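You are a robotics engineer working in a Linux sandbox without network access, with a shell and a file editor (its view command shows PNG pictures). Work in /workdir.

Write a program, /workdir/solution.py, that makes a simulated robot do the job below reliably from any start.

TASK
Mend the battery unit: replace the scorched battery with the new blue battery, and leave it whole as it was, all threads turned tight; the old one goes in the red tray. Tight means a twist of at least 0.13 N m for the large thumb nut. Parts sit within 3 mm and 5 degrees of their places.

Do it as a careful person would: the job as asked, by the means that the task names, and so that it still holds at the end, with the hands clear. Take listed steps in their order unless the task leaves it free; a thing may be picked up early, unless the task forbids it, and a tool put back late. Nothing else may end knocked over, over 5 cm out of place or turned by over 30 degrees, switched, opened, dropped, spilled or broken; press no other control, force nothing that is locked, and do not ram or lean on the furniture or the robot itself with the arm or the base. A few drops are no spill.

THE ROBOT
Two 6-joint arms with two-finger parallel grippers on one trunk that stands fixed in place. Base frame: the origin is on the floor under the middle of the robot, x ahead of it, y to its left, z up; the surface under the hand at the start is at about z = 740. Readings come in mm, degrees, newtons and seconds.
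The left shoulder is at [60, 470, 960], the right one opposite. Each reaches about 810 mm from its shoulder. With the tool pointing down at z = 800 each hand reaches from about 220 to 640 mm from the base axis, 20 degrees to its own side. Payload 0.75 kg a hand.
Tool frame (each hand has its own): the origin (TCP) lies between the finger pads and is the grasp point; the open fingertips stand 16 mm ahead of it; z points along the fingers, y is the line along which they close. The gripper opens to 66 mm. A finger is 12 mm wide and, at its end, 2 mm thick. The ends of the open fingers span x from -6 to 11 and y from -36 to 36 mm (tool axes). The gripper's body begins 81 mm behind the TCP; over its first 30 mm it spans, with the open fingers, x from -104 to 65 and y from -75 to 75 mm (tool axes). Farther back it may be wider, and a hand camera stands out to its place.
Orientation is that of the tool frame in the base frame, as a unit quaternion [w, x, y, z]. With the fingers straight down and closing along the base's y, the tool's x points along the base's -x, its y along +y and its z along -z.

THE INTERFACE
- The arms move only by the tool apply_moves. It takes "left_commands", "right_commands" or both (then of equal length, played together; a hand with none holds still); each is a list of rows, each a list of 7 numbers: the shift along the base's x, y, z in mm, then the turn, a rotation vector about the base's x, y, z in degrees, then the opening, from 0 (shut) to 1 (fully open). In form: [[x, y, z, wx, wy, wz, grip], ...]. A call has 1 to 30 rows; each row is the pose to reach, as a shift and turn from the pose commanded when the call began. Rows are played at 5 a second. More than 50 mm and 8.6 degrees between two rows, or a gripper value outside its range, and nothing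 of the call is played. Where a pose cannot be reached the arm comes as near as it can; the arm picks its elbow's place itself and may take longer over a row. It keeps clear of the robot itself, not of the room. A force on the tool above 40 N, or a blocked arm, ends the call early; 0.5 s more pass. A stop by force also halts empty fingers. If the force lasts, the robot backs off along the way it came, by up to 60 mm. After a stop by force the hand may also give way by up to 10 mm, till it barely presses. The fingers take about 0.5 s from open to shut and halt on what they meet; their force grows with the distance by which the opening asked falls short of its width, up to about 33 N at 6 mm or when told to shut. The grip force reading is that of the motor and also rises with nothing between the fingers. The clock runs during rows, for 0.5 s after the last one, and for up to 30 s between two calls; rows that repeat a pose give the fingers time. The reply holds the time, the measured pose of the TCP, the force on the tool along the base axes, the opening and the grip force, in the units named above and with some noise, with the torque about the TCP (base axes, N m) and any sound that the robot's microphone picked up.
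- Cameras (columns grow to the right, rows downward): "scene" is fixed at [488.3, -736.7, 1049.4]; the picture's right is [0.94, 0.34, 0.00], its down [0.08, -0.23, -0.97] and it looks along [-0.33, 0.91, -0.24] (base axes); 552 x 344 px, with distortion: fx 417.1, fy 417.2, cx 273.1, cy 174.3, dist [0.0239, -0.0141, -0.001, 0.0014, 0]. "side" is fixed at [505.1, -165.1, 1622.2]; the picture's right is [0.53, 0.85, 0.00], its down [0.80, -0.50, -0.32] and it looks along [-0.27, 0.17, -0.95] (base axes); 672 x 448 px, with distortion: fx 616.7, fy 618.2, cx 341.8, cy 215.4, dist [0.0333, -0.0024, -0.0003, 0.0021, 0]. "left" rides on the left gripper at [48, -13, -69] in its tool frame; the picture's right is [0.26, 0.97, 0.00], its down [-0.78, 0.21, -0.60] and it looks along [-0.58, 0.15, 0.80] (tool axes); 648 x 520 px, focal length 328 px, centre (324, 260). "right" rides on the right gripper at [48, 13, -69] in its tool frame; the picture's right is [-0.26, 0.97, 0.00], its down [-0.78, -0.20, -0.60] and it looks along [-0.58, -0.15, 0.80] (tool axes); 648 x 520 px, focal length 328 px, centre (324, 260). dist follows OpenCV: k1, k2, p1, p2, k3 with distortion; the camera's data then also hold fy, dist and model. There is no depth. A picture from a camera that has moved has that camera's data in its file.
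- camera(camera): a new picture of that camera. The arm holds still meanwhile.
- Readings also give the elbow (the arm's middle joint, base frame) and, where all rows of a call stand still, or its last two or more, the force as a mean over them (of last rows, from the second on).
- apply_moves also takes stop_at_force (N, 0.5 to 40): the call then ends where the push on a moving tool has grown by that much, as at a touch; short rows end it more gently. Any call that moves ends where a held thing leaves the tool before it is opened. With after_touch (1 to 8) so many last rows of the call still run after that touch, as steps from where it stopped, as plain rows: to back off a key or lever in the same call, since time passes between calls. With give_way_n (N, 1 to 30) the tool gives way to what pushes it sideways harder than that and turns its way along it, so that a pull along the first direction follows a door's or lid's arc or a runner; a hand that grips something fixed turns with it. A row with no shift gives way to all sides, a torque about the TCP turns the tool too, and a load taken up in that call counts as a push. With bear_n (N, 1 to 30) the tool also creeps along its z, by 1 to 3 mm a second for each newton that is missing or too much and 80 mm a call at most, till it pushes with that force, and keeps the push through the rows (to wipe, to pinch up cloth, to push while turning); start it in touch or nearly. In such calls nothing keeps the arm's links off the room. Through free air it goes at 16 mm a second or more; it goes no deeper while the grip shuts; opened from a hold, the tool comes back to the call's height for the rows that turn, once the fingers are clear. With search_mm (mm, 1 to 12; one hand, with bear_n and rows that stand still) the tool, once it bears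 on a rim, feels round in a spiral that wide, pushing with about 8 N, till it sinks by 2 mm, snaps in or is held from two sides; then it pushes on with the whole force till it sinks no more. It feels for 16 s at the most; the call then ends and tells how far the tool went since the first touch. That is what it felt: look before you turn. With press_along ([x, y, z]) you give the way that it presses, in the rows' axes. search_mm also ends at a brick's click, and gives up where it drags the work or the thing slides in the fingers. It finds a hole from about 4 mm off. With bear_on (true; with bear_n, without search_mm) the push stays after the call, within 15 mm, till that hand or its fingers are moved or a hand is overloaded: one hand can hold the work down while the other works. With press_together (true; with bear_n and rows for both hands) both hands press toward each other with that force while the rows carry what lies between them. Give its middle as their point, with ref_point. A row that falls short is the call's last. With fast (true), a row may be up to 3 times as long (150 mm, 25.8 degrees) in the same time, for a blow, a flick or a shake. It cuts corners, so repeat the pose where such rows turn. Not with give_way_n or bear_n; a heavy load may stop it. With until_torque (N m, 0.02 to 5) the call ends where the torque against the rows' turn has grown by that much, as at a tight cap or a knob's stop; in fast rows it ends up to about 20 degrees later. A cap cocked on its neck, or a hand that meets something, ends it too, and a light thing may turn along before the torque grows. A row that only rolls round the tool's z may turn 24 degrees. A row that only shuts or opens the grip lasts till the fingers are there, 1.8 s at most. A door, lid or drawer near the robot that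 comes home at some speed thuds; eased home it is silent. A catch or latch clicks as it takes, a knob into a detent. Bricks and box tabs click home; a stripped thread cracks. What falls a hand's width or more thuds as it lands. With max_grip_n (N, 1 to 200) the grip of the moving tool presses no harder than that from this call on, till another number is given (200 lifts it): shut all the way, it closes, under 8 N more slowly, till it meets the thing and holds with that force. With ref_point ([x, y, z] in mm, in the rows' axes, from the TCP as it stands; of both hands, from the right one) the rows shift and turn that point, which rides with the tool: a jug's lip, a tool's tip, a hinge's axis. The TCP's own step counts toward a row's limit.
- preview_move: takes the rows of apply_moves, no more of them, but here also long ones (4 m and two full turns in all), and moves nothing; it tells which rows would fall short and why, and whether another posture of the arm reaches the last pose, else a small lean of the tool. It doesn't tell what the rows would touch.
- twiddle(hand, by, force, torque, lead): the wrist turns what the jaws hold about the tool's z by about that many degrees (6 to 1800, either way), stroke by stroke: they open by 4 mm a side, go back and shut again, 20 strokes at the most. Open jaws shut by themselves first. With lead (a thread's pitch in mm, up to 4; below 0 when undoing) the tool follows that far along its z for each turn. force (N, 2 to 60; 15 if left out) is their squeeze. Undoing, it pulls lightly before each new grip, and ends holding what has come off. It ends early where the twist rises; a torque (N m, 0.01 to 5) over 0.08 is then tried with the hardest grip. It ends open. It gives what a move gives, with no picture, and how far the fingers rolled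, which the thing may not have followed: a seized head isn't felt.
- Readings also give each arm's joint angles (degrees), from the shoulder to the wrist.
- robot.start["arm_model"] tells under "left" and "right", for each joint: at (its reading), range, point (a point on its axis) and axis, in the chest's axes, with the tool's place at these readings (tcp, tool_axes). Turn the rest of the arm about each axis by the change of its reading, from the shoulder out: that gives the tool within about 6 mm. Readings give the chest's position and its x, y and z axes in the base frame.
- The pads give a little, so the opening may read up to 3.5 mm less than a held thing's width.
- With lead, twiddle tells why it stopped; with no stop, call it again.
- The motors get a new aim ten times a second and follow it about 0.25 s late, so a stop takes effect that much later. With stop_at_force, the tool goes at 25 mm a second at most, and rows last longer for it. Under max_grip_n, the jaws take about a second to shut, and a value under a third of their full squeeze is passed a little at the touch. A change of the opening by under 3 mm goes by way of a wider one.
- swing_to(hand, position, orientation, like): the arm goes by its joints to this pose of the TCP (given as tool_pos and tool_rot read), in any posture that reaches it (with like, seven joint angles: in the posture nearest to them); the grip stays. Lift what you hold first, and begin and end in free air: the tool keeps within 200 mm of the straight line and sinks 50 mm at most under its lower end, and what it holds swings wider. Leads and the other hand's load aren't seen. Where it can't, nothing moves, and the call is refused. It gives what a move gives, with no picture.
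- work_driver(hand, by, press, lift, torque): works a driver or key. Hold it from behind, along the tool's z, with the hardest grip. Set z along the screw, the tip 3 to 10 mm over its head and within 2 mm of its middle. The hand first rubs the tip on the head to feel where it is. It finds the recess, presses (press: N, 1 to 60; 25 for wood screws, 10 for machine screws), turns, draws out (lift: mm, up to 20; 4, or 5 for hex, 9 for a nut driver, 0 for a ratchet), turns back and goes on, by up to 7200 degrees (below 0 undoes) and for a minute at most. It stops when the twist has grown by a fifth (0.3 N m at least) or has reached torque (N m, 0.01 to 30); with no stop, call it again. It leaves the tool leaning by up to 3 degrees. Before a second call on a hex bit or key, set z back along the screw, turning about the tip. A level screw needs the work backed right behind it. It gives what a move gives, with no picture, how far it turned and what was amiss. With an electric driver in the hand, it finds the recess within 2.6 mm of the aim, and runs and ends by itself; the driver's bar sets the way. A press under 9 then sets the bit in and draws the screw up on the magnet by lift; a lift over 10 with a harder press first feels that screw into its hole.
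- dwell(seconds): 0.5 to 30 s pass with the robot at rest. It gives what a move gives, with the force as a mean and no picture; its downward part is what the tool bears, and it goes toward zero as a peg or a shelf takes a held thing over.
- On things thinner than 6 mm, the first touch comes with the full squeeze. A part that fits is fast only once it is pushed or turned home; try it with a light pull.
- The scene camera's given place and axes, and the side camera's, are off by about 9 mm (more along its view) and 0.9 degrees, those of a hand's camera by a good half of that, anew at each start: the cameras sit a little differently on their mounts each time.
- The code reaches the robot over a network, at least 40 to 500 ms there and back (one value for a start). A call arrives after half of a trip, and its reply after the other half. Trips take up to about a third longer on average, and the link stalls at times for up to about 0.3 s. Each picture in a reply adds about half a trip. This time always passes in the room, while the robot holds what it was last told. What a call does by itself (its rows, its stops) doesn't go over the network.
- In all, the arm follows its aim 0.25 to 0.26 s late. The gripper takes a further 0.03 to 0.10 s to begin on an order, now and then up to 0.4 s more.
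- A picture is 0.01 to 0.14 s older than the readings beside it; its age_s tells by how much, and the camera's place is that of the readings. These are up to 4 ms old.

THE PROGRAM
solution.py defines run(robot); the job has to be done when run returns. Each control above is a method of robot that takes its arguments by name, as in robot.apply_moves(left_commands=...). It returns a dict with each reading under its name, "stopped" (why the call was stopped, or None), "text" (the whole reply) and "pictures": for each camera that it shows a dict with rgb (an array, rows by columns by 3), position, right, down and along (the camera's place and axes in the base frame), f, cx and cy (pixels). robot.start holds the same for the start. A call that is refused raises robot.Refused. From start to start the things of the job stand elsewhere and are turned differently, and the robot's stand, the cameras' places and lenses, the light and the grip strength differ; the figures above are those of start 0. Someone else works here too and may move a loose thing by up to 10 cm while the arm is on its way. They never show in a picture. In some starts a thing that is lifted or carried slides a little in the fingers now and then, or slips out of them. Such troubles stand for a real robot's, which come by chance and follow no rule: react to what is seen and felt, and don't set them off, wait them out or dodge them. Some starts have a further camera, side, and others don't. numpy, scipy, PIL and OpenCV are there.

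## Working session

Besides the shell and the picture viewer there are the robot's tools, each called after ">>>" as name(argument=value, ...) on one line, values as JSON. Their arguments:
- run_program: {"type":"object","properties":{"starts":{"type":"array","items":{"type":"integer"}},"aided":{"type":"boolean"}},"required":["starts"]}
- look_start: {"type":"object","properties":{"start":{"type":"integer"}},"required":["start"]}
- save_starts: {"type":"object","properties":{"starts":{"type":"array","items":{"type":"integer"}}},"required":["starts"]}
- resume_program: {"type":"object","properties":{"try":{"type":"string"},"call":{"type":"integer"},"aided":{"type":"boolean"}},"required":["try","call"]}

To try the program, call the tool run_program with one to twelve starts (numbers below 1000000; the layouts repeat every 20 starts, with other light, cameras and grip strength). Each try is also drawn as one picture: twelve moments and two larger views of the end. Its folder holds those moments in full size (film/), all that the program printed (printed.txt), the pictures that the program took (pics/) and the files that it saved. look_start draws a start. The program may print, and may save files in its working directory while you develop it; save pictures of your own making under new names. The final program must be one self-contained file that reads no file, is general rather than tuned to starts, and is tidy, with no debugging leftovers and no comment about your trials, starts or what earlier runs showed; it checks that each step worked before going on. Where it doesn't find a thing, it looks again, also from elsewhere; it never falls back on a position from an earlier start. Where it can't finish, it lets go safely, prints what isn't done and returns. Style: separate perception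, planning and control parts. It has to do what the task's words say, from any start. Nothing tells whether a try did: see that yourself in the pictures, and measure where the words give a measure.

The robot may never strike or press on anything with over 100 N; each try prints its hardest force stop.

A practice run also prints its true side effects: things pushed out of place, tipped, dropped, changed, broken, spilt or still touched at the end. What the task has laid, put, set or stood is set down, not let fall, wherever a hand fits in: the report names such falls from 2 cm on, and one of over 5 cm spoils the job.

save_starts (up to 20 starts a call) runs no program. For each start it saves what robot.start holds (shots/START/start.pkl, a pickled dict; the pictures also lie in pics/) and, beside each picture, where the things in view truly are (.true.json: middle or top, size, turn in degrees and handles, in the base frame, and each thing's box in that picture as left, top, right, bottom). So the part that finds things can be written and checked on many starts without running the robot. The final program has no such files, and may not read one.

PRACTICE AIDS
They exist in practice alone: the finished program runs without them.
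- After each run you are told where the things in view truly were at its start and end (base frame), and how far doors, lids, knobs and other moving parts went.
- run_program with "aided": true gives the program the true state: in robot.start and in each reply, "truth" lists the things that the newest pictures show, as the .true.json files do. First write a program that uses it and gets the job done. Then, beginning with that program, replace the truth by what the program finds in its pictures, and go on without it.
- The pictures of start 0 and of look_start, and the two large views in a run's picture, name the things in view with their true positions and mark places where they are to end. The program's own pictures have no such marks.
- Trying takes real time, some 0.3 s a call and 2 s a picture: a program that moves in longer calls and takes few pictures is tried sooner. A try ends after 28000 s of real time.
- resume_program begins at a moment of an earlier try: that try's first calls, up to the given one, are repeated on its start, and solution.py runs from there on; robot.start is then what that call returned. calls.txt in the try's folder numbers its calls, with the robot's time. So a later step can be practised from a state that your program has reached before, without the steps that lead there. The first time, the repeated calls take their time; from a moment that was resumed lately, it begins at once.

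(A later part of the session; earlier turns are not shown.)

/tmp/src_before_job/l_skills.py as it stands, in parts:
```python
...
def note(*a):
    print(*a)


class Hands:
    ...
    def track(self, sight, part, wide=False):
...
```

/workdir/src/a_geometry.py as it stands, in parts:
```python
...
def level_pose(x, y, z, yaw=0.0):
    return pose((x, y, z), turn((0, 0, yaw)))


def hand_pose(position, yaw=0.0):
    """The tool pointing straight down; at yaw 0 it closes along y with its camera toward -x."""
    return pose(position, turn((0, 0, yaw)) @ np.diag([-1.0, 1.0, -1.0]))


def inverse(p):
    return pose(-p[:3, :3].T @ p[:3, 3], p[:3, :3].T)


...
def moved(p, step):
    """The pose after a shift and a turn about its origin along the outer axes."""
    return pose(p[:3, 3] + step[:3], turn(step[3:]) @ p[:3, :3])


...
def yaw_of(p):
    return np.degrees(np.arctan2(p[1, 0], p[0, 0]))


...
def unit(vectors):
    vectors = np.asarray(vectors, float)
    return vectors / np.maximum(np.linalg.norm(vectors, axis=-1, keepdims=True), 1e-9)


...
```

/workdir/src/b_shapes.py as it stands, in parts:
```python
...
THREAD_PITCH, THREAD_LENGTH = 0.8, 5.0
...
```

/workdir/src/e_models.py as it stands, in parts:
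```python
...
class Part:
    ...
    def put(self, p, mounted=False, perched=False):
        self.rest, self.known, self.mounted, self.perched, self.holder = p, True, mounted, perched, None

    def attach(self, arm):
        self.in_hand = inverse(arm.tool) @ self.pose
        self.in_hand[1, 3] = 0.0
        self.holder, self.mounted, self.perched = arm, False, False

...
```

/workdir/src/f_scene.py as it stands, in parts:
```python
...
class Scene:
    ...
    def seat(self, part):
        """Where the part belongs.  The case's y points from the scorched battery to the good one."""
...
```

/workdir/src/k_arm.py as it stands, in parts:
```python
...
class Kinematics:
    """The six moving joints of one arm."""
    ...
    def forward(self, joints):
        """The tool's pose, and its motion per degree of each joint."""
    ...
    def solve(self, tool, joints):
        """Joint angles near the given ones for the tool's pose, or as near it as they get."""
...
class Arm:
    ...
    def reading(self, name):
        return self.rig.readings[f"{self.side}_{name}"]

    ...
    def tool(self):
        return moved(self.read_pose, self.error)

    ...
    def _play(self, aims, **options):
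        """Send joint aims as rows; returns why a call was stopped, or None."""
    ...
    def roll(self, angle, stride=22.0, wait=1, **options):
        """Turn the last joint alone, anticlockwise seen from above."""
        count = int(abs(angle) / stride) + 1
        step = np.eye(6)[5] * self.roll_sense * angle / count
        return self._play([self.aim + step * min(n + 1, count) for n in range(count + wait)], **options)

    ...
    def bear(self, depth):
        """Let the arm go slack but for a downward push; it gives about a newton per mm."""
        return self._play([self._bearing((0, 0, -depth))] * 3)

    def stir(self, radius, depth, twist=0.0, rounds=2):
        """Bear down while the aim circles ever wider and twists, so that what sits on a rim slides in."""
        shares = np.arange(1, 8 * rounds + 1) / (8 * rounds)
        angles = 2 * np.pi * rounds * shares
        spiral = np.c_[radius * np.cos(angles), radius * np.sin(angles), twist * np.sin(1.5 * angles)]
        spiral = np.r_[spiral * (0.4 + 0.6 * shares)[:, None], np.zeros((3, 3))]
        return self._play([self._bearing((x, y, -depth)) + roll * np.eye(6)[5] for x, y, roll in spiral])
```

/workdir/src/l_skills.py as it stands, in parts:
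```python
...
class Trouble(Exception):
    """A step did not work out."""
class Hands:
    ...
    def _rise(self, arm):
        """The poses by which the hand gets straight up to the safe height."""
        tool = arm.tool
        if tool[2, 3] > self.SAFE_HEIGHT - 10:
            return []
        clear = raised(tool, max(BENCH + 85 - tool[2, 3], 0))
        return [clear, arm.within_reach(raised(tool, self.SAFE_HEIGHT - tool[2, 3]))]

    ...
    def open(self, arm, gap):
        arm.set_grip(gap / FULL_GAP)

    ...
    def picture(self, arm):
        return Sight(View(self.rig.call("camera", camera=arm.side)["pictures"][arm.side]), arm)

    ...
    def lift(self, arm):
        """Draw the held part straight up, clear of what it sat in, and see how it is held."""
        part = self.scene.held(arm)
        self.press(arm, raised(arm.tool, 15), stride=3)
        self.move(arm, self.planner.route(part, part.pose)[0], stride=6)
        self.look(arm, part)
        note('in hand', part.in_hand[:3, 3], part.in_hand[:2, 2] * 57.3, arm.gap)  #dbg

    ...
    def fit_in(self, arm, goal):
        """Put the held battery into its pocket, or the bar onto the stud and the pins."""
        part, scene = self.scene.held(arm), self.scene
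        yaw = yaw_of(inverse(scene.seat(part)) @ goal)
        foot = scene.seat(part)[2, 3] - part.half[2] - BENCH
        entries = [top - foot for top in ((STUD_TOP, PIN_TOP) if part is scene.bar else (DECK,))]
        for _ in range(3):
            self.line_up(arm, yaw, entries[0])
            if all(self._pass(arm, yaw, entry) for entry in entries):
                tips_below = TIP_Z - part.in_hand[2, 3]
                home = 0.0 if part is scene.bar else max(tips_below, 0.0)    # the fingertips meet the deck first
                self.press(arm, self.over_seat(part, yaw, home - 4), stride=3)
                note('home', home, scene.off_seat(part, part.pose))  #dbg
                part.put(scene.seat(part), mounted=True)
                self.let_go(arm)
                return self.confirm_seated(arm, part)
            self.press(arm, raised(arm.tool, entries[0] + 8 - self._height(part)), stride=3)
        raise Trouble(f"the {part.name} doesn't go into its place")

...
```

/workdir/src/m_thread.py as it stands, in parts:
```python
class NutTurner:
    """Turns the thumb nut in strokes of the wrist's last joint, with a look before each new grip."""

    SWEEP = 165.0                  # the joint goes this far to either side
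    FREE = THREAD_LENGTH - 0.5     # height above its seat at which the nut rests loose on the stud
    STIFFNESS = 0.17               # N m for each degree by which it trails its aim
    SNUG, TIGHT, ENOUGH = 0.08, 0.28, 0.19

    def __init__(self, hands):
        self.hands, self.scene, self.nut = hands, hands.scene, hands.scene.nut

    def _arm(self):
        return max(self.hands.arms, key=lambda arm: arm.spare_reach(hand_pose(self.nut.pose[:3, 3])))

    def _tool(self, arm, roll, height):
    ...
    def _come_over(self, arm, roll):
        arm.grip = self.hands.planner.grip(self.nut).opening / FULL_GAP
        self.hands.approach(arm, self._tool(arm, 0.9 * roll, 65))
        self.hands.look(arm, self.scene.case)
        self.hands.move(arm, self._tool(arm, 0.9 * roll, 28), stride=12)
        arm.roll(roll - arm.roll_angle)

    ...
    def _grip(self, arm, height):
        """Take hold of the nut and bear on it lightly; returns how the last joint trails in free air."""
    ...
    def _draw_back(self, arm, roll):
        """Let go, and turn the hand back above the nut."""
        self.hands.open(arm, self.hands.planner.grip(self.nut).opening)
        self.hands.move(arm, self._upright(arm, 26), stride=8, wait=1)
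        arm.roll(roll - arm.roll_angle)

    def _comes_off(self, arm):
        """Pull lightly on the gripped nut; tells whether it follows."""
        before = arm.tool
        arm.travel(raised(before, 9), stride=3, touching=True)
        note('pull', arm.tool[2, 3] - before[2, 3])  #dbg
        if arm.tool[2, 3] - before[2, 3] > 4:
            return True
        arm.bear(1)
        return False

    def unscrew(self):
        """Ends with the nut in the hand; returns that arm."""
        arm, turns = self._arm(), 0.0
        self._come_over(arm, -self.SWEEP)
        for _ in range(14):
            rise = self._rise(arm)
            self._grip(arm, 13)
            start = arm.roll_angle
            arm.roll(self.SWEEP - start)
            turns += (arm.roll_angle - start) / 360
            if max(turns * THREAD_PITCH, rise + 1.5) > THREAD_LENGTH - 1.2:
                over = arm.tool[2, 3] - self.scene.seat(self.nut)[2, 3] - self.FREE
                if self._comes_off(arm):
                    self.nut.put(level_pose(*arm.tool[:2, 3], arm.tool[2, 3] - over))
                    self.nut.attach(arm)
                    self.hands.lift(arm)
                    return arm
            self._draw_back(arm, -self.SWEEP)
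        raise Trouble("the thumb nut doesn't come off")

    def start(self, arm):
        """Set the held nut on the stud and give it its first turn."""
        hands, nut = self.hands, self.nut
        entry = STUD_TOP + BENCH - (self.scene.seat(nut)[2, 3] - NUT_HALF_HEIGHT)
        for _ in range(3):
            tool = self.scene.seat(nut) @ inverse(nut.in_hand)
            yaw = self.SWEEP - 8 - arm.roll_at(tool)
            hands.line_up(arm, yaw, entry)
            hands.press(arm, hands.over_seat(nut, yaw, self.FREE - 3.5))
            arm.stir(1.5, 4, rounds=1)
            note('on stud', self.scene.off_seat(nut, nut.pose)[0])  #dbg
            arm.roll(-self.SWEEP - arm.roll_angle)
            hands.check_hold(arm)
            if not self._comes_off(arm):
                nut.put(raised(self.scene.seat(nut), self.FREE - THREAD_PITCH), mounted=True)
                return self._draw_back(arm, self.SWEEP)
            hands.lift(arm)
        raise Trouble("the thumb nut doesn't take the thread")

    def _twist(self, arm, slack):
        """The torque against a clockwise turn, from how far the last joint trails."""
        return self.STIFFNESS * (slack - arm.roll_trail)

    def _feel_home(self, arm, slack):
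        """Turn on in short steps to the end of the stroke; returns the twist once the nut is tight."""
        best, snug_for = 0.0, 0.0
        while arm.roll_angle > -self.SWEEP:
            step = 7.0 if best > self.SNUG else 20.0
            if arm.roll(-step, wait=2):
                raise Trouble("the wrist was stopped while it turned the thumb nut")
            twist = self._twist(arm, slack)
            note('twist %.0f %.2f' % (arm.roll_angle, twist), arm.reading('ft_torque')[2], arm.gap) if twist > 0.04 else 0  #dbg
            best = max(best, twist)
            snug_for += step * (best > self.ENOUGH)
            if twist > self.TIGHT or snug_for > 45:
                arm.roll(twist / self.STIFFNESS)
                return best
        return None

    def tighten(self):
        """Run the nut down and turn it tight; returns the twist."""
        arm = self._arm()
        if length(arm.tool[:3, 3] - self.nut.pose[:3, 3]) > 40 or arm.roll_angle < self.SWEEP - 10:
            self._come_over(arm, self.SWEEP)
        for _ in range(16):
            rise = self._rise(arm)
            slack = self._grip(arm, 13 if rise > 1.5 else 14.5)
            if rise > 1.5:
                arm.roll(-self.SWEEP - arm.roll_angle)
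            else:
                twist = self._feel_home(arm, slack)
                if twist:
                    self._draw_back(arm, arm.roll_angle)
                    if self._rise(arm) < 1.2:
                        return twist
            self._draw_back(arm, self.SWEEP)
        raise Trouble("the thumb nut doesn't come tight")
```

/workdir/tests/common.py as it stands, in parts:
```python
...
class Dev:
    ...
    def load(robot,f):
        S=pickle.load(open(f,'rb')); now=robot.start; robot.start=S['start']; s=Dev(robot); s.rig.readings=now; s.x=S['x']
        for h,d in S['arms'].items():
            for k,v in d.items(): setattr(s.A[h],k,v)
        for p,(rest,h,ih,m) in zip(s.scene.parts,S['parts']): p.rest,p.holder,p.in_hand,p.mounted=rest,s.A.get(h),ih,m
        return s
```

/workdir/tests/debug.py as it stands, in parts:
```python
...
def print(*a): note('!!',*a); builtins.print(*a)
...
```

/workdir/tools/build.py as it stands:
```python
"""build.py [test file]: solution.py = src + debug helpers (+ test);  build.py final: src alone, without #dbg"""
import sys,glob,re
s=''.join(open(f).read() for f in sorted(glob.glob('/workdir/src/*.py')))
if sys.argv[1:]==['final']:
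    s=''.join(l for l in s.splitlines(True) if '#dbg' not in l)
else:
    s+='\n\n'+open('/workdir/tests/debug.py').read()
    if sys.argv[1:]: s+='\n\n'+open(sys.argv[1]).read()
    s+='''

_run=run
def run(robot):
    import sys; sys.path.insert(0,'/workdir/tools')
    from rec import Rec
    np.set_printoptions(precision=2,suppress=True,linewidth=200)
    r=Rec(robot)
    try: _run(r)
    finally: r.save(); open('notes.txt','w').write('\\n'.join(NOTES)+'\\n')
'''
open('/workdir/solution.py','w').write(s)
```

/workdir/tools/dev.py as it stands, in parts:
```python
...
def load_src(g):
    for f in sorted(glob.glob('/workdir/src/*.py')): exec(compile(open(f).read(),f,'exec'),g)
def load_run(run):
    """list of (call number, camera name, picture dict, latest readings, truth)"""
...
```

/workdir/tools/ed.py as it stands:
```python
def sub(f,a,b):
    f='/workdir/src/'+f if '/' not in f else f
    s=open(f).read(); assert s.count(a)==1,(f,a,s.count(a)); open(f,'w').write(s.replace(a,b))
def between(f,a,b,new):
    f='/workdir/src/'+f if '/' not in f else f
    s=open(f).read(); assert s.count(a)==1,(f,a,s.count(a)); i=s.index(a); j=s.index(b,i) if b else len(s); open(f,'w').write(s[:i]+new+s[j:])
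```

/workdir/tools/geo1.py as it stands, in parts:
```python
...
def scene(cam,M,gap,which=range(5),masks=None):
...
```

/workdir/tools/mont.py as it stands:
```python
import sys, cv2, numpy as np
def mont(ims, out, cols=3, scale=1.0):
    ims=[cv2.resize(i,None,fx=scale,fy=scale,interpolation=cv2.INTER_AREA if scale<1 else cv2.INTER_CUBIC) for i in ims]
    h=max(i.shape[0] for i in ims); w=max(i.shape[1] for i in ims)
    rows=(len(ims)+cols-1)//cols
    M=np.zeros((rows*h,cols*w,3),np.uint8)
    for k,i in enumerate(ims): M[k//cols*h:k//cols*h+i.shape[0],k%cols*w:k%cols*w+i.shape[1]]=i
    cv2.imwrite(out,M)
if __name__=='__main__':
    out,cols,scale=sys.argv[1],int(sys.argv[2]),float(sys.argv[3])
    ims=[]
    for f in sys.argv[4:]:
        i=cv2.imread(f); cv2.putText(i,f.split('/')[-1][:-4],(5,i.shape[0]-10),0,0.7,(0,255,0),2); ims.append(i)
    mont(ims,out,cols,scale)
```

```bash
cd /workdir; cat > tools/drift.py <<'EOF'
from dev import *
L=pickle.load(open(sys.argv[1]+'/log.pkl','rb')); prev=None
for i,(n,k,r) in enumerate(L):
    t=[t for t in r.get('truth') or [] if t['name']=='battery unit case' and 'centre' in t]
    if t and n=='camera':
        c=np.r_[t[0]['centre'][:2],t[0]['yaw']]
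        if prev is not None and np.abs(c-prev).max()>0.7: print(i,c-prev,end=' ')
        prev=c
print()
EOF
python3 tools/drift.py runs/021_start0; grep -v "^    fit\|^look\|candidate" runs/021_start0/notes.txt | cut -c1-150
```

```text
72 [-3.  4. -1.] 83 [-3.  3.  0.] 241 [-2.  4.  1.] 258 [-1.  1.  0.] 274 [-1.  0.  0.] 328 [-1.  2. -1.] 369 [-2.  1.  0.] 
== look over the bench 0 call 0 t 0.00
mount left 0.96 [-3.49 -1.19  1.72 -0.18  0.08  0.21]
mount right 0.99 [ 4.84  1.56  6.58 -0.19 -0.17 -0.04]
== take off the thumb nut 0 call 17 t 26.20
rise 0.24
grip [-0.32 -0.84  0.21]
rise 0.94
grip [-0.78  0.29  0.91]
rise 1.75
grip [ 0.57  0.1  -1.16]
rise 2.22
grip [0.04 0.16 0.19]
rise 3.00
grip [ 1.05 -0.47 -1.22]
pull 1.30
rise 3.32
grip [-0.24 -0.41  0.78]
pull 1.50
rise 4.24
grip [-0.11  0.53  1.55]
pull 10.60
    nut z 0.13
in hand [ 0.1   0.44 14.78] [0.08 0.08] 21.30
park thumb nut [-100.  100.    6.] -90.02 104.29
    nut z -0.59
down thumb nut -0.53
== take off the clamp bar 0 call 99 t 198.10
at clamp bar [ 0.26 -0.07  0.43  0.05  0.    0.06]
in hand [ 1.73  0.1  13.17] [-0.2   0.19] 27.40
park clamp bar [-70. 190.   5.] -57.76 131.68
down clamp bar -1.34
== lay the scorched battery in the tray 0 call 120 t 241.80
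fetch scorched battery right False 24 roll 129.00
at scorched battery [-0.61  0.68  1.28 -0.01 -0.22  0.2 ]
in hand [18.82 -0.06 17.33] [-0.2   0.05] 36.30
down scorched battery -0.04
== put in the new battery 0 call 141 t 289.60
fetch new battery left True 69 roll -68.00
at new battery [ 0.29 -0.22 -0.54  0.04  0.12 -0.1 ]
in hand [18.87  0.14 12.39] [ 0.32 -0.32] 36.30
park new battery [-110.   -10.     9.5] 98.54 68.61
down new battery 1.38
fetch new battery right False 23 roll 34.00
at new battery [ 0.35 -0.33 -0.05  0.13  0.39 -0.21]
in hand [18.52 -0.19 12.42] [-0.77  0.83] 36.30
line up [ 0.52 -0.26  0.73 -0.25 -0.25 -0.3 ]
pass 9.60 ([0.71 0.29 6.8 ] 0.15 -2.59)
home 3.64 ([0.74 0.23 6.31] 0.24 -1.90)
seated ([ 0.08 -0.13  0.49] 0.51 0.81)
== put on the clamp bar 0 call 190 t 393.50
fetch clamp bar left False 55 roll -105.00
at clamp bar [ 0.17 -0.68  1.21 -0.15  0.05  0.03]
in hand [ 2.84  0.1  13.24] [ 0.44 -0.41] 27.40
line up [-0.2  -0.32  0.41 -0.42 -0.33  0.2 ]
pass 17.00 ([ 0.32 -0.27 11.8 ] 0.10 -0.24)
pass 8.00 ([-0.59 -0.14  1.3 ] 0.09 -0.04)
home 0.00 ([-0.29 -0.57  1.29] 0.11 -0.15)
seated ([-0.08 -0.51 -0.01] 0.67 0.05)
== put on the thumb nut 0 call 213 t 444.90
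fetch thumb nut left False 36 roll -80.00
at thumb nut [ 0.07  0.92 -0.41  0.08 -0.03  0.04]
    nut z 0.97
in hand [-1.6   0.67 12.49] [ 0.17 -0.23] 22.80
    nut z 0.70
    nut z 0.67
line up [-0.68 -0.57 -1.39 -0.29 -0.36 -0.03]
on stud [-0.59  1.99  1.91]
pull 0.30
== turn the thumb nut tight 0 call 240 t 507.90
rise 3.53
grip [ 0.18 -0.93  0.11]
rise 2.91
grip [-0.77  0.19 -0.98]
rise 2.41
grip [ 0.99 -0.07 -0.85]
rise 1.85
grip [ 0.05  0.7  -1.44]
rise 0.84
grip [-0.47  0.96 -0.81]
twist 145 0.08 -0.01 21.30
twist 138 0.07 0.00 21.30
twist 131 0.12 0.04 21.30
twist 124 0.10 -0.01 21.30
twist 117 0.08 0.05 21.30
twist 110 0.07 0.06 21.30
twist 103 0.08 0.04 21.30
twist 96 0.05 0.04 21.30
twist 89 0.08 0.10 21.30
twist 82 0.12 0.03 21.30
twist 75 0.08 0.06 21.30
twist 68 0.07 0.06 21.30
twist 61 0.07 0.03 21.30
twist 54 0.07 0.07 21.30
twist 40 0.05 0.03 21.30
twist 33 0.08 -0.01 21.30
twist 19 0.05 0.05 21.30
twist 12 0.08 0.04 21.30
twist 5 0.12 0.06 21.30
twist -2 0.05 0.04 21.30
twist -9 0.07 0.04 21.30
twist -16 0.05 0.04 21.30
twist -23 0.08 0.07 21.30
twist -30 0.05 0.06 21.30
twist -37 0.07 -0.01 21.30
twist -44 0.07 0.04 21.30
twist -51 0.08 0.09 21.30
twist -58 0.08 0.06 21.30
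twist -65 0.05 0.03 21.30
twist -72 0.05 0.06 21.30
twist -79 0.07 0.05 21.30
twist -93 0.08 0.08 21.30
twist -107 0.13 0.09 21.30
twist -114 0.07 0.00 21.30
twist -121 0.07 0.04 21.30
twist -128 0.07 0.02 21.30
twist -135 0.12 0.08 21.30
twist -142 0.05 -0.01 21.30
twist -149 0.13 0.06 21.30
twist -170 0.05 0.01 21.30
rise 0.14
grip [-0.7  -0.17  1.63]
twist 145 0.07 0.03 22.80
twist 125 0.09 0.04 22.80
twist 118 0.07 0.04 22.80
twist 104 0.09 0.05 22.80
twist 97 0.09 0.07 22.80
twist 90 0.07 0.04 22.80
twist 83 0.12 0.00 22.80
twist 76 0.07 -0.01 22.80
twist 69 0.07 0.07 22.80
twist 62 0.10 0.05 22.80
twist 55 0.07 0.07 22.80
twist 48 0.05 0.06 22.60
twist 41 0.07 0.08 22.60
twist 34 0.10 0.02 22.60
twist 26 0.05 0.07 22.60
twist 20 0.07 0.02 22.60
twist 13 0.09 0.03 22.60
twist 6 0.09 0.03 22.60
twist -8 0.09 0.04 22.60
twist -22 0.09 0.07 22.60
twist -29 0.09 0.07 22.60
twist -36 0.09 0.05 22.60
twist -43 0.17 0.12 22.60
twist -64 0.15 0.11 21.30
twist -71 0.17 0.18 21.30
twist -78 0.20 0.26 21.30
twist -84 0.31 0.30 21.30
rise -0.01
!! The thumb nut is tight at about 0.31 N m.
!! The battery unit is mended.
```

View /workdir/runs/021_start0/film.png

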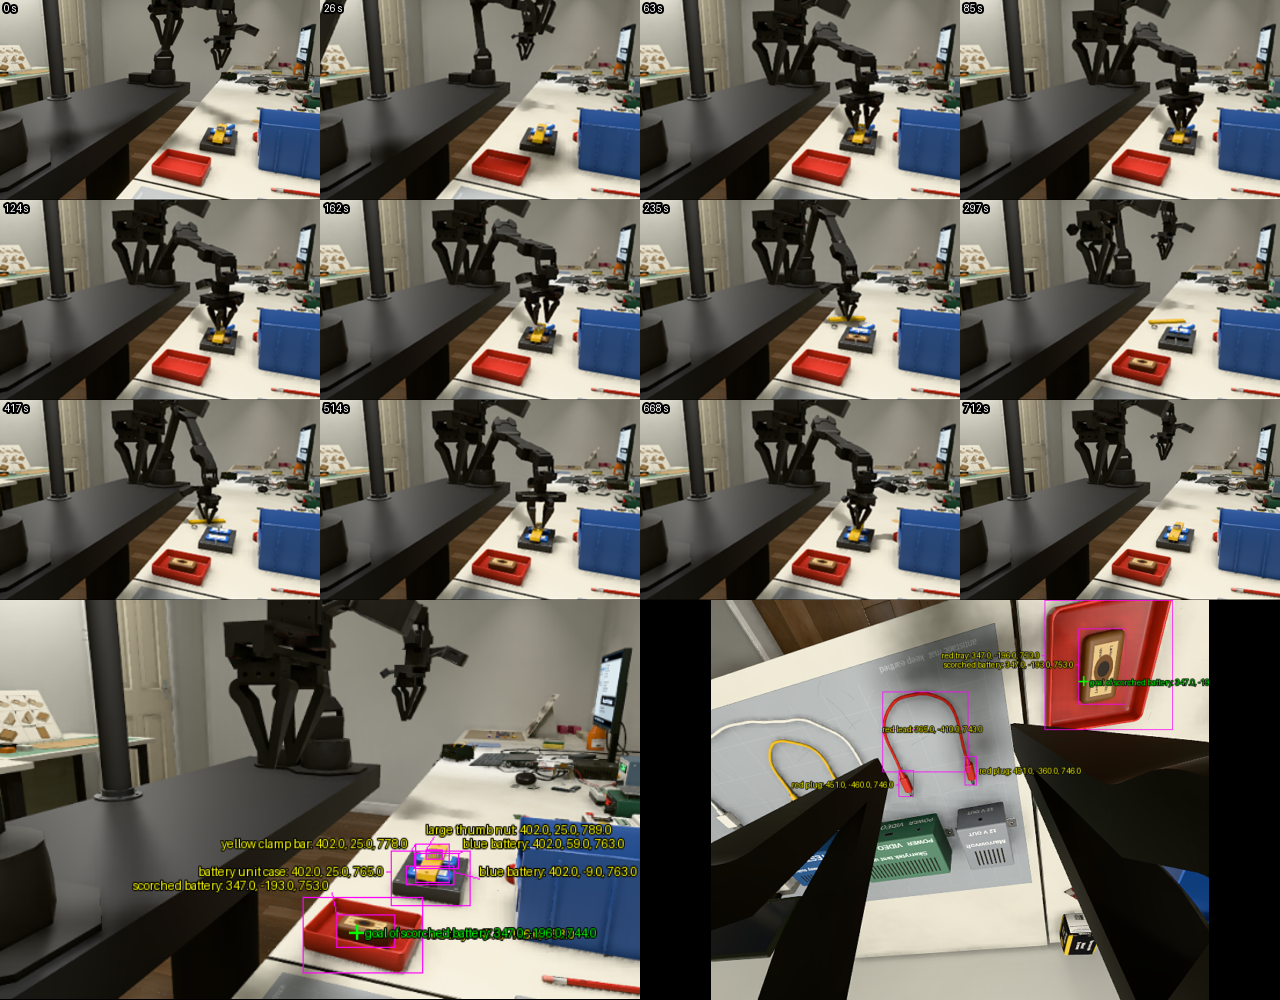

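```bash
cd /workdir; python3 - <<'EOF'
import sys; sys.path.insert(0,'tools')
from dev import *
L=pickle.load(open('runs/021_start0/log.pkl','rb')); prev=None
for i,(n,k,r) in enumerate(L):
    if n=='camera' and 138<i<200:
        print(i,[(t['centre'],t['yaw']) for t in r['truth'] if t['name']=='blue battery' and abs(t['centre'][1]-50)>15],end=';')
print([t for t in L[0][2]['truth'] if t['name']=='blue battery'][0])
ys=[]
for s in range(20):
    d={}
    for f in glob.glob(f'shots/{s}/pics/*.true.json'):
        for t in json.load(open(f))['things']:
            if t['name']=='blue battery' and t['centre'][2]<755: d[0]=t['yaw']
    ys.append(d.get(0))
print(ys)
for i in list(range(60,73))+list(range(232,242)):
    n,k,r=L[i]
    if n=='apply_moves': print(i,len(k['left_commands']),np.array(k['left_commands'][-1]),r['left_tool_pos'],r['left_wrist_force'],np.array(r['left_joint angles'])[[0,1,3,5]])
EOF
```

```text
141 [([423.0, 148.0, 749.0], -24.0)];146 [([423.0, 148.0, 749.0], -24.0)];148 [([423.0, 148.0, 749.0], -24.0)];155 [([421.0, 150.0, 783.0], -24.0)];157 [([306.0, 10.0, 778.0], 6.0)];162 [([307.0, 7.0, 749.0], 6.0)];166 [([307.0, 7.0, 749.0], 6.0)];168 [([307.0, 7.0, 749.0], 6.0)];176 [([306.0, 6.0, 784.0], 6.0)];178 [([411.0, -19.0, 806.0], 89.0)];181 [([408.0, -16.0, 777.0], 86.0)];190 [([409.0, -17.0, 763.0], 90.0)];196 [([409.0, -17.0, 763.0], 90.0)];198 [([409.0, -17.0, 763.0], 90.0)];{'name': 'blue battery', 'centre': [415.0, 44.0, 763.0], 'size': [37.0, 68.0, 19.0], 'yaw': -90.0, 'tilt': 0, 'foot_top_z': [754.0, 773.0]}
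[-24.0, -166.0, 113.0, 107.0, -57.0, 166.0, -147.0, -10.0, -28.0, -40.0, -17.0, 36.0, -114.0, -113.0, 6.0, -68.0, -156.0, 60.0, -126.0, -163.0]
60 16 [ 0.01 -0.02  0.   -0.72  1.25 30.17  0.67] [415.1, 8.3, 822.6] [8.2, -10.0, -2.6] [52.3 57.5 41.8 80.3]
62 9 [ -2.1    4.14 -31.18   1.5    0.98   0.35   0.67] [414.1, 11.8, 805.6] [-8.8, 10.3, 2.1] [52.2 58.4 43.3 78.7]
63 5 [ 0.46 -1.93  3.06 -0.6  -0.16  0.03  0.67] [415.6, 10.1, 804.8] [2.6, -4.3, 1.0] [52.2 58.6 43.1 78.1]
64 1 [0. 0. 0. 0. 0. 0. 0.] [415.6, 10.0, 804.8] [1.3, -2.1, 1.6] [52.2 58.6 43.1 78.1]
65 3 [ 1.02 -1.8   3.21 -0.39 -0.49 -0.16  0.  ] [415.6, 10.0, 804.8] [1.4, -2.4, -0.9] [52.2 58.6 43.1 78.1]
66 17 [ -0.01   0.02  -0.     0.55  -0.97 -29.98   0.  ] [415.2, 9.8, 805.6] [-6.7, 8.4, -0.7] [52.2 58.6 42.9 78.4]
67 8 [ 1.17 -1.65 21.78 -0.65 -0.65 -0.61  0.  ] [413.2, 12.8, 806.9] [-5.1, 5.1, -13.2] [52.2 58.6 42.6 79.8]
68 3 [ -3.22   4.84 -18.31   1.67   1.28  -0.01   0.  ] [412.7, 13.4, 805.6] [4.4, -5.9, -1.7] [52.2 58.6 42.9 79.7]
69 1 [0.   0.   0.   0.   0.   0.   0.67] [412.8, 13.2, 805.8] [-4.9, 5.7, -1.8] [52.2 58.6 42.8 79.7]
70 5 [ 1.94 -4.32 23.26 -1.67 -1.03 -0.06  0.67] [414.8, 10.0, 821.1] [13.3, -16.4, -3.5] [52.3 57.6 42.  80.4]
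71 16 [ 0.01 -0.02  0.   -0.76  1.35 30.56  0.67] [414.9, 9.0, 823.6] [-2.0, 2.6, -4.7] [52.3 57.5 41.7 80.6]
232 5 [ -1.42   2.28 -12.32   1.     0.67  -0.04   0.  ] [410.2, 17.2, 815.5] [4.4, -5.2, 1.6] [52.2 54.9 48.3 76.5]
233 11 [ -0.63   0.1  -15.28   0.27  -0.21  -0.29   0.  ] [409.7, 18.8, 804.4] [4.8, -4.9, 11.0] [52.2 55.6 49.  75.5]
234 11 [ 2.07 -0.09  7.1  -0.49 -0.    0.38  0.  ] [409.6, 18.8, 804.5] [-5.2, 5.7, 3.4] [52.2 55.7 48.9 75.6]
235 16 [ 0.01 -0.02  0.   -0.56  0.84 36.99  0.  ] [409.1, 18.3, 804.1] [-5.2, 7.6, 1.1] [52.2 55.4 49.5 75. ]
236 8 [ 2.04 -1.32 22.17 -1.03 -0.69  0.18  0.  ] [406.7, 21.5, 804.4] [-3.8, 3.7, -14.4] [52.2 55.4 49.5 76.2]
237 3 [ -4.72   4.77 -19.79   1.82   1.3   -0.08   0.  ] [406.8, 21.6, 804.1] [-7.5, 10.2, -0.3] [52.2 55.5 49.5 76.2]
238 1 [0.   0.   0.   0.   0.   0.   0.67] [406.8, 21.6, 804.2] [-4.1, 6.9, -0.8] [52.2 55.5 49.4 76.2]
239 6 [ 2.91 -5.69 26.14 -1.77 -1.56 -0.08  0.67] [409.8, 18.2, 819.1] [2.1, -3.0, -5.9] [52.2 54.6 48.2 77.2]
240 16 [ -0.01   0.02  -0.     0.95  -1.2  -30.06   0.67] [410.4, 17.1, 821.9] [6.3, -7.8, -3.4] [52.3 54.2 48.3 77. ]
```

```bash
cd /workdir; ls runs/021_start0/pics/*.png | sed 's/.*\///' | tr '\n' ' '; grep -n "camera" runs/021_start0/calls.txt | sed -n '22,36p' | cut -c1-60 | tr '\n' ';'; python3 - <<'EOF'
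import sys; sys.path.insert(0,'tools')
from dev import *
L,P=load_run('runs/021_start0')
F={i:p['file'] for i,c,p,l,t in P}
mont([cv2.imread(F[i])[:400,60:600] for i in (146,148,155,166,178,190)],'view/a.jpg',3,.85)
EOF
```

```text
000_left.png 000_right.png 000_scene.png 000_side.png 006_left.png 008_left.png 011_left.png 016_right.png 018_right.png 021_right.png 027_left.png 031_left.png 041_left.png 055_left.png 067_left.png 080_left.png 094_left.png 107_left.png 117_left.png 120_left.png 126_left.png 129_left.png 132_left.png 142_left.png 144_left.png 150_left.png 156_right.png 158_right.png 166_right.png 169_right.png 174_right.png 180_left.png 182_left.png 190_left.png 192_left.png 198_left.png 202_right.png 205_right.png 213_right.png 216_right.png 219_right.png 229_right.png 235_left.png 237_left.png 243_left.png 245_left.png 247_left.png 254_left.png 256_left.png 258_left.png 264_left.png 267_left.png 270_left.png 284_left.png 294_left.png 303_left.png 311_left.png 320_left.png 376_left.png 419_left.png 120:120 242.0 s camera;125:125 258.4 s camera;127:127 261.4 s camera;134:134 274.7 s camera;136:136 279.3 s camera;141:141 289.8 s camera;146:146 305.4 s camera;148:148 308.4 s camera;155:155 321.1 s camera;157:157 326.6 s camera;162:162 335.9 s camera;166:166 347.9 s camera;168:168 350.6 s camera;176:176 365.9 s camera;178:178 372.4 s camera;
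```

View /workdir/view/a.jpg

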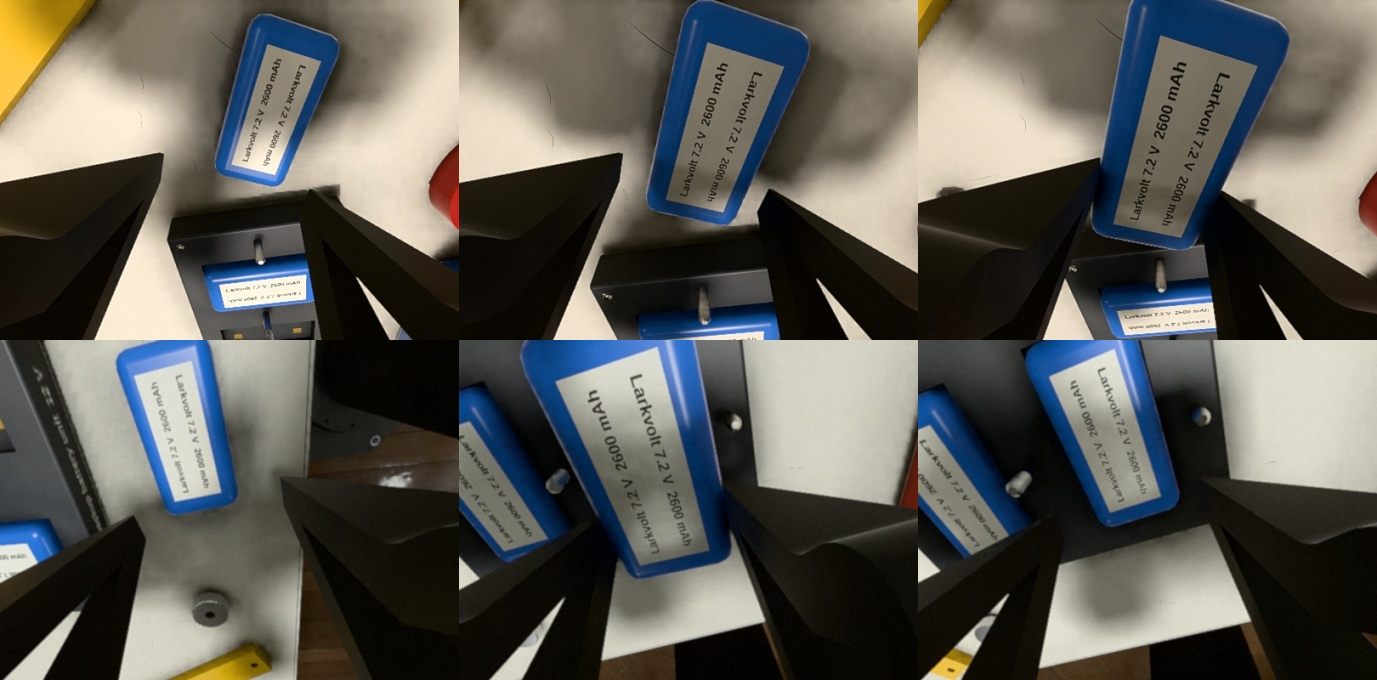

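```bash
cd /workdir; python3 - <<'EOF'
import sys; sys.path.insert(0,'tools')
from dev import *
load_src(globals())
L=pickle.load(open('runs/021_start0/log.pkl','rb'))
for side in ('left','right'):
    k=Kinematics(L[0][2],side); cmd=None; X=[];Y=[]
    for n,kw,r in L[1:]:
        if n=='swing_to' and kw['hand']==side: cmd=hand_pose(kw['position'])
        elif n=='apply_moves' and side+'_commands' in kw and cmd is not None: cmd=moved(cmd,np.array(kw[side+'_commands'][-1][:6]))
        else: continue
        q=np.array(r[side+'_joint angles'])[k.moving]; T,J=k.forward(q)
        if T[2,3]>900: continue
        aim=k.solve(cmd,q)
        tau=np.degrees(J[:3]).T@np.array(r[side+'_wrist_force'])/1000+J[3:].T@np.array(r[side+'_ft_torque'])
        X.append(aim-q); Y.append(tau)
    X=np.array(X);Y=np.array(Y)
    for j in range(6):
        A=np.c_[X[:,j],np.ones(len(X))]; c=np.linalg.lstsq(A,Y[:,j],rcond=None)[0]
        print(side,j,'K',c[0].round(3),'zero at',(-c[1]/c[0]).round(2),'res',np.std(Y[:,j]-A@c).round(3),'lead range',np.percentile(X[:,j],[3,50,97]))
print(k.span,k.hand_length)
EOF
```

```text
left 0 K -1.039 zero at 0.06 res 0.31 lead range [-0.12  0.01  0.17]
left 1 K -1.515 zero at -1.04 res 2.043 lead range [-2.46 -1.09 -0.03]
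left 2 K -2.421 zero at -0.52 res 2.664 lead range [-1.12 -0.52  0.16]
left 3 K -0.301 zero at 0.07 res 0.13 lead range [-0.28  0.01  0.27]
left 4 K -0.523 zero at -0.16 res 1.891 lead range [-0.49 -0.02  0.47]
left 5 K -0.113 zero at 0.08 res 0.037 lead range [-0.53 -0.06  0.44]
right 0 K -0.539 zero at 0.02 res 0.207 lead range [-0.25 -0.03  0.17]
right 1 K -2.002 zero at -1.22 res 1.695 lead range [-2.55 -0.84  0.36]
right 2 K -0.85 zero at -0.78 res 1.97 lead range [-0.87 -0.41  0.11]
right 3 K -0.224 zero at 0.03 res 0.105 lead range [-0.23 -0.    0.28]
right 4 K -0.58 zero at -0.15 res 1.412 lead range [-0.62 -0.05  0.43]
right 5 K -0.119 zero at 0.1 res 0.04 lead range [-0.17  0.14  0.65]
605.9107773890228 199.72686349111885
```

```bash
cd /workdir/tools; python3 - <<'EOF'
from ed import *
sub('k_arm.py','''    def stir(''','''    def pull(self, height):
        """Pull straight up with the big joints alone, so that a thing that stays isn't dragged aside."""
        lifting = self.kinematics.forward(self.joints)[1][2] * (0, 1, 1, 0, 0, 0)
        change = height * lifting / (lifting @ lifting) + np.sign(lifting) * self.TRAIL
        return self._play([self.joints + self.sag + share * change for share in (0.5, 0.75, 1, 1, 1)])

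    def stir(''')
sub('l_skills.py','yaw = yaw_of(inverse(scene.seat(part)) @ goal)','yaw = 180.0 * round(yaw_of(inverse(scene.seat(part)) @ goal) / 180)')
f='m_thread.py'
between(f,'    def _comes_off','    def start(','''    def _comes_off(self, arm):
        """Pull lightly on the gripped nut; tells whether it leaves the unit."""
        before = arm.tool[2, 3]
        arm.pull(7.0)
        note('pull', arm.tool[2, 3] - before)  #dbg
        if arm.tool[2, 3] - before > 3:
            self.scene.track(self.hands.picture(arm), self.scene.case)
            note('pull seen', arm.tool[2, 3] - before)  #dbg
            if arm.tool[2, 3] - before > 3:
                return True
        arm.bear(1)
        return False

    def unscrew(self):
        """Ends with the nut in the hand."""
        arm = self._arm()
        self._come_over(arm, -self.SWEEP)
        undone = self._rise(arm)
        for _ in range(14):
            self._grip(arm, 13)
            start = arm.roll_angle
            arm.roll(self.SWEEP - start)
            undone += THREAD_PITCH * (arm.roll_angle - start) / 360
            over = arm.tool[2, 3] - self.scene.seat(self.nut)[2, 3] - self.FREE
            if undone > THREAD_LENGTH - 0.1 and self._comes_off(arm):
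                self.nut.put(level_pose(*arm.tool[:2, 3], arm.tool[2, 3] - over))
                self.nut.attach(arm)
                return self.hands.lift(arm)
            self._draw_back(arm, -self.SWEEP)
            undone = max(undone, self._rise(arm) - 0.3)
        raise Trouble("the thumb nut doesn't come off")

''')
between(f,'    def _twist(','    def tighten','''    def _feel_home(self, arm, slack):
        """Turn on in short steps to the end of the stroke; returns the twist once the nut is tight.
        The twist shows in how far the last joint trails.  Fingers that slip over the flutes for
        long at a fair twist can give no more."""
        last, best, slipping = 0.0, 0.0, 0.0
        while arm.roll_angle > -self.SWEEP:
            step = 6.0 if last > self.SNUG or best > self.FAIR else 15.0
            if arm.roll(-step, wait=1):
                raise Trouble("the wrist was stopped while it turned the thumb nut")
            now = self.STIFFNESS * (slack - arm.roll_trail) - self.FRICTION
            note('twist %.0f %.2f' % (arm.roll_angle, now), arm.reading('ft_torque')[2], arm.gap) if now > 0.06 or last > 0.06 else 0  #dbg
            last, best = now, max(best, (now + last) / 2)
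            slipping += step * (best > self.FAIR)
            if best > self.TIGHT or now > 1.5 * self.TIGHT or slipping > 60:
                arm.roll(now / self.STIFFNESS)
                return max(best, now)
        return None

''')
sub(f,'''    SNUG, TIGHT, ENOUGH = 0.08, 0.28, 0.19''','''    FRICTION = 0.07                # N m that the joint itself takes
    SNUG, FAIR, TIGHT = 0.07, 0.17, 0.25''')
EOF
cat > sh.sh <<'EOF'
#!/bin/bash
# sh.sh run [pattern]: short notes
grep -v "^    fit\|^look\|candidate\|^grip\|^mount\|nut z" /workdir/runs/$1/notes.txt | cut -c1-170 | awk '{ if ($1=="rise"||$1=="twist") {printf "%s;", $0; n=1} else {if(n)print ""; n=0; print} }' | sed 's/;rise/;/g; s/;twist/;/g'
EOF
chmod +x sh.sh; cd ..; python3 tools/build.py
```

```text
(no output)
```

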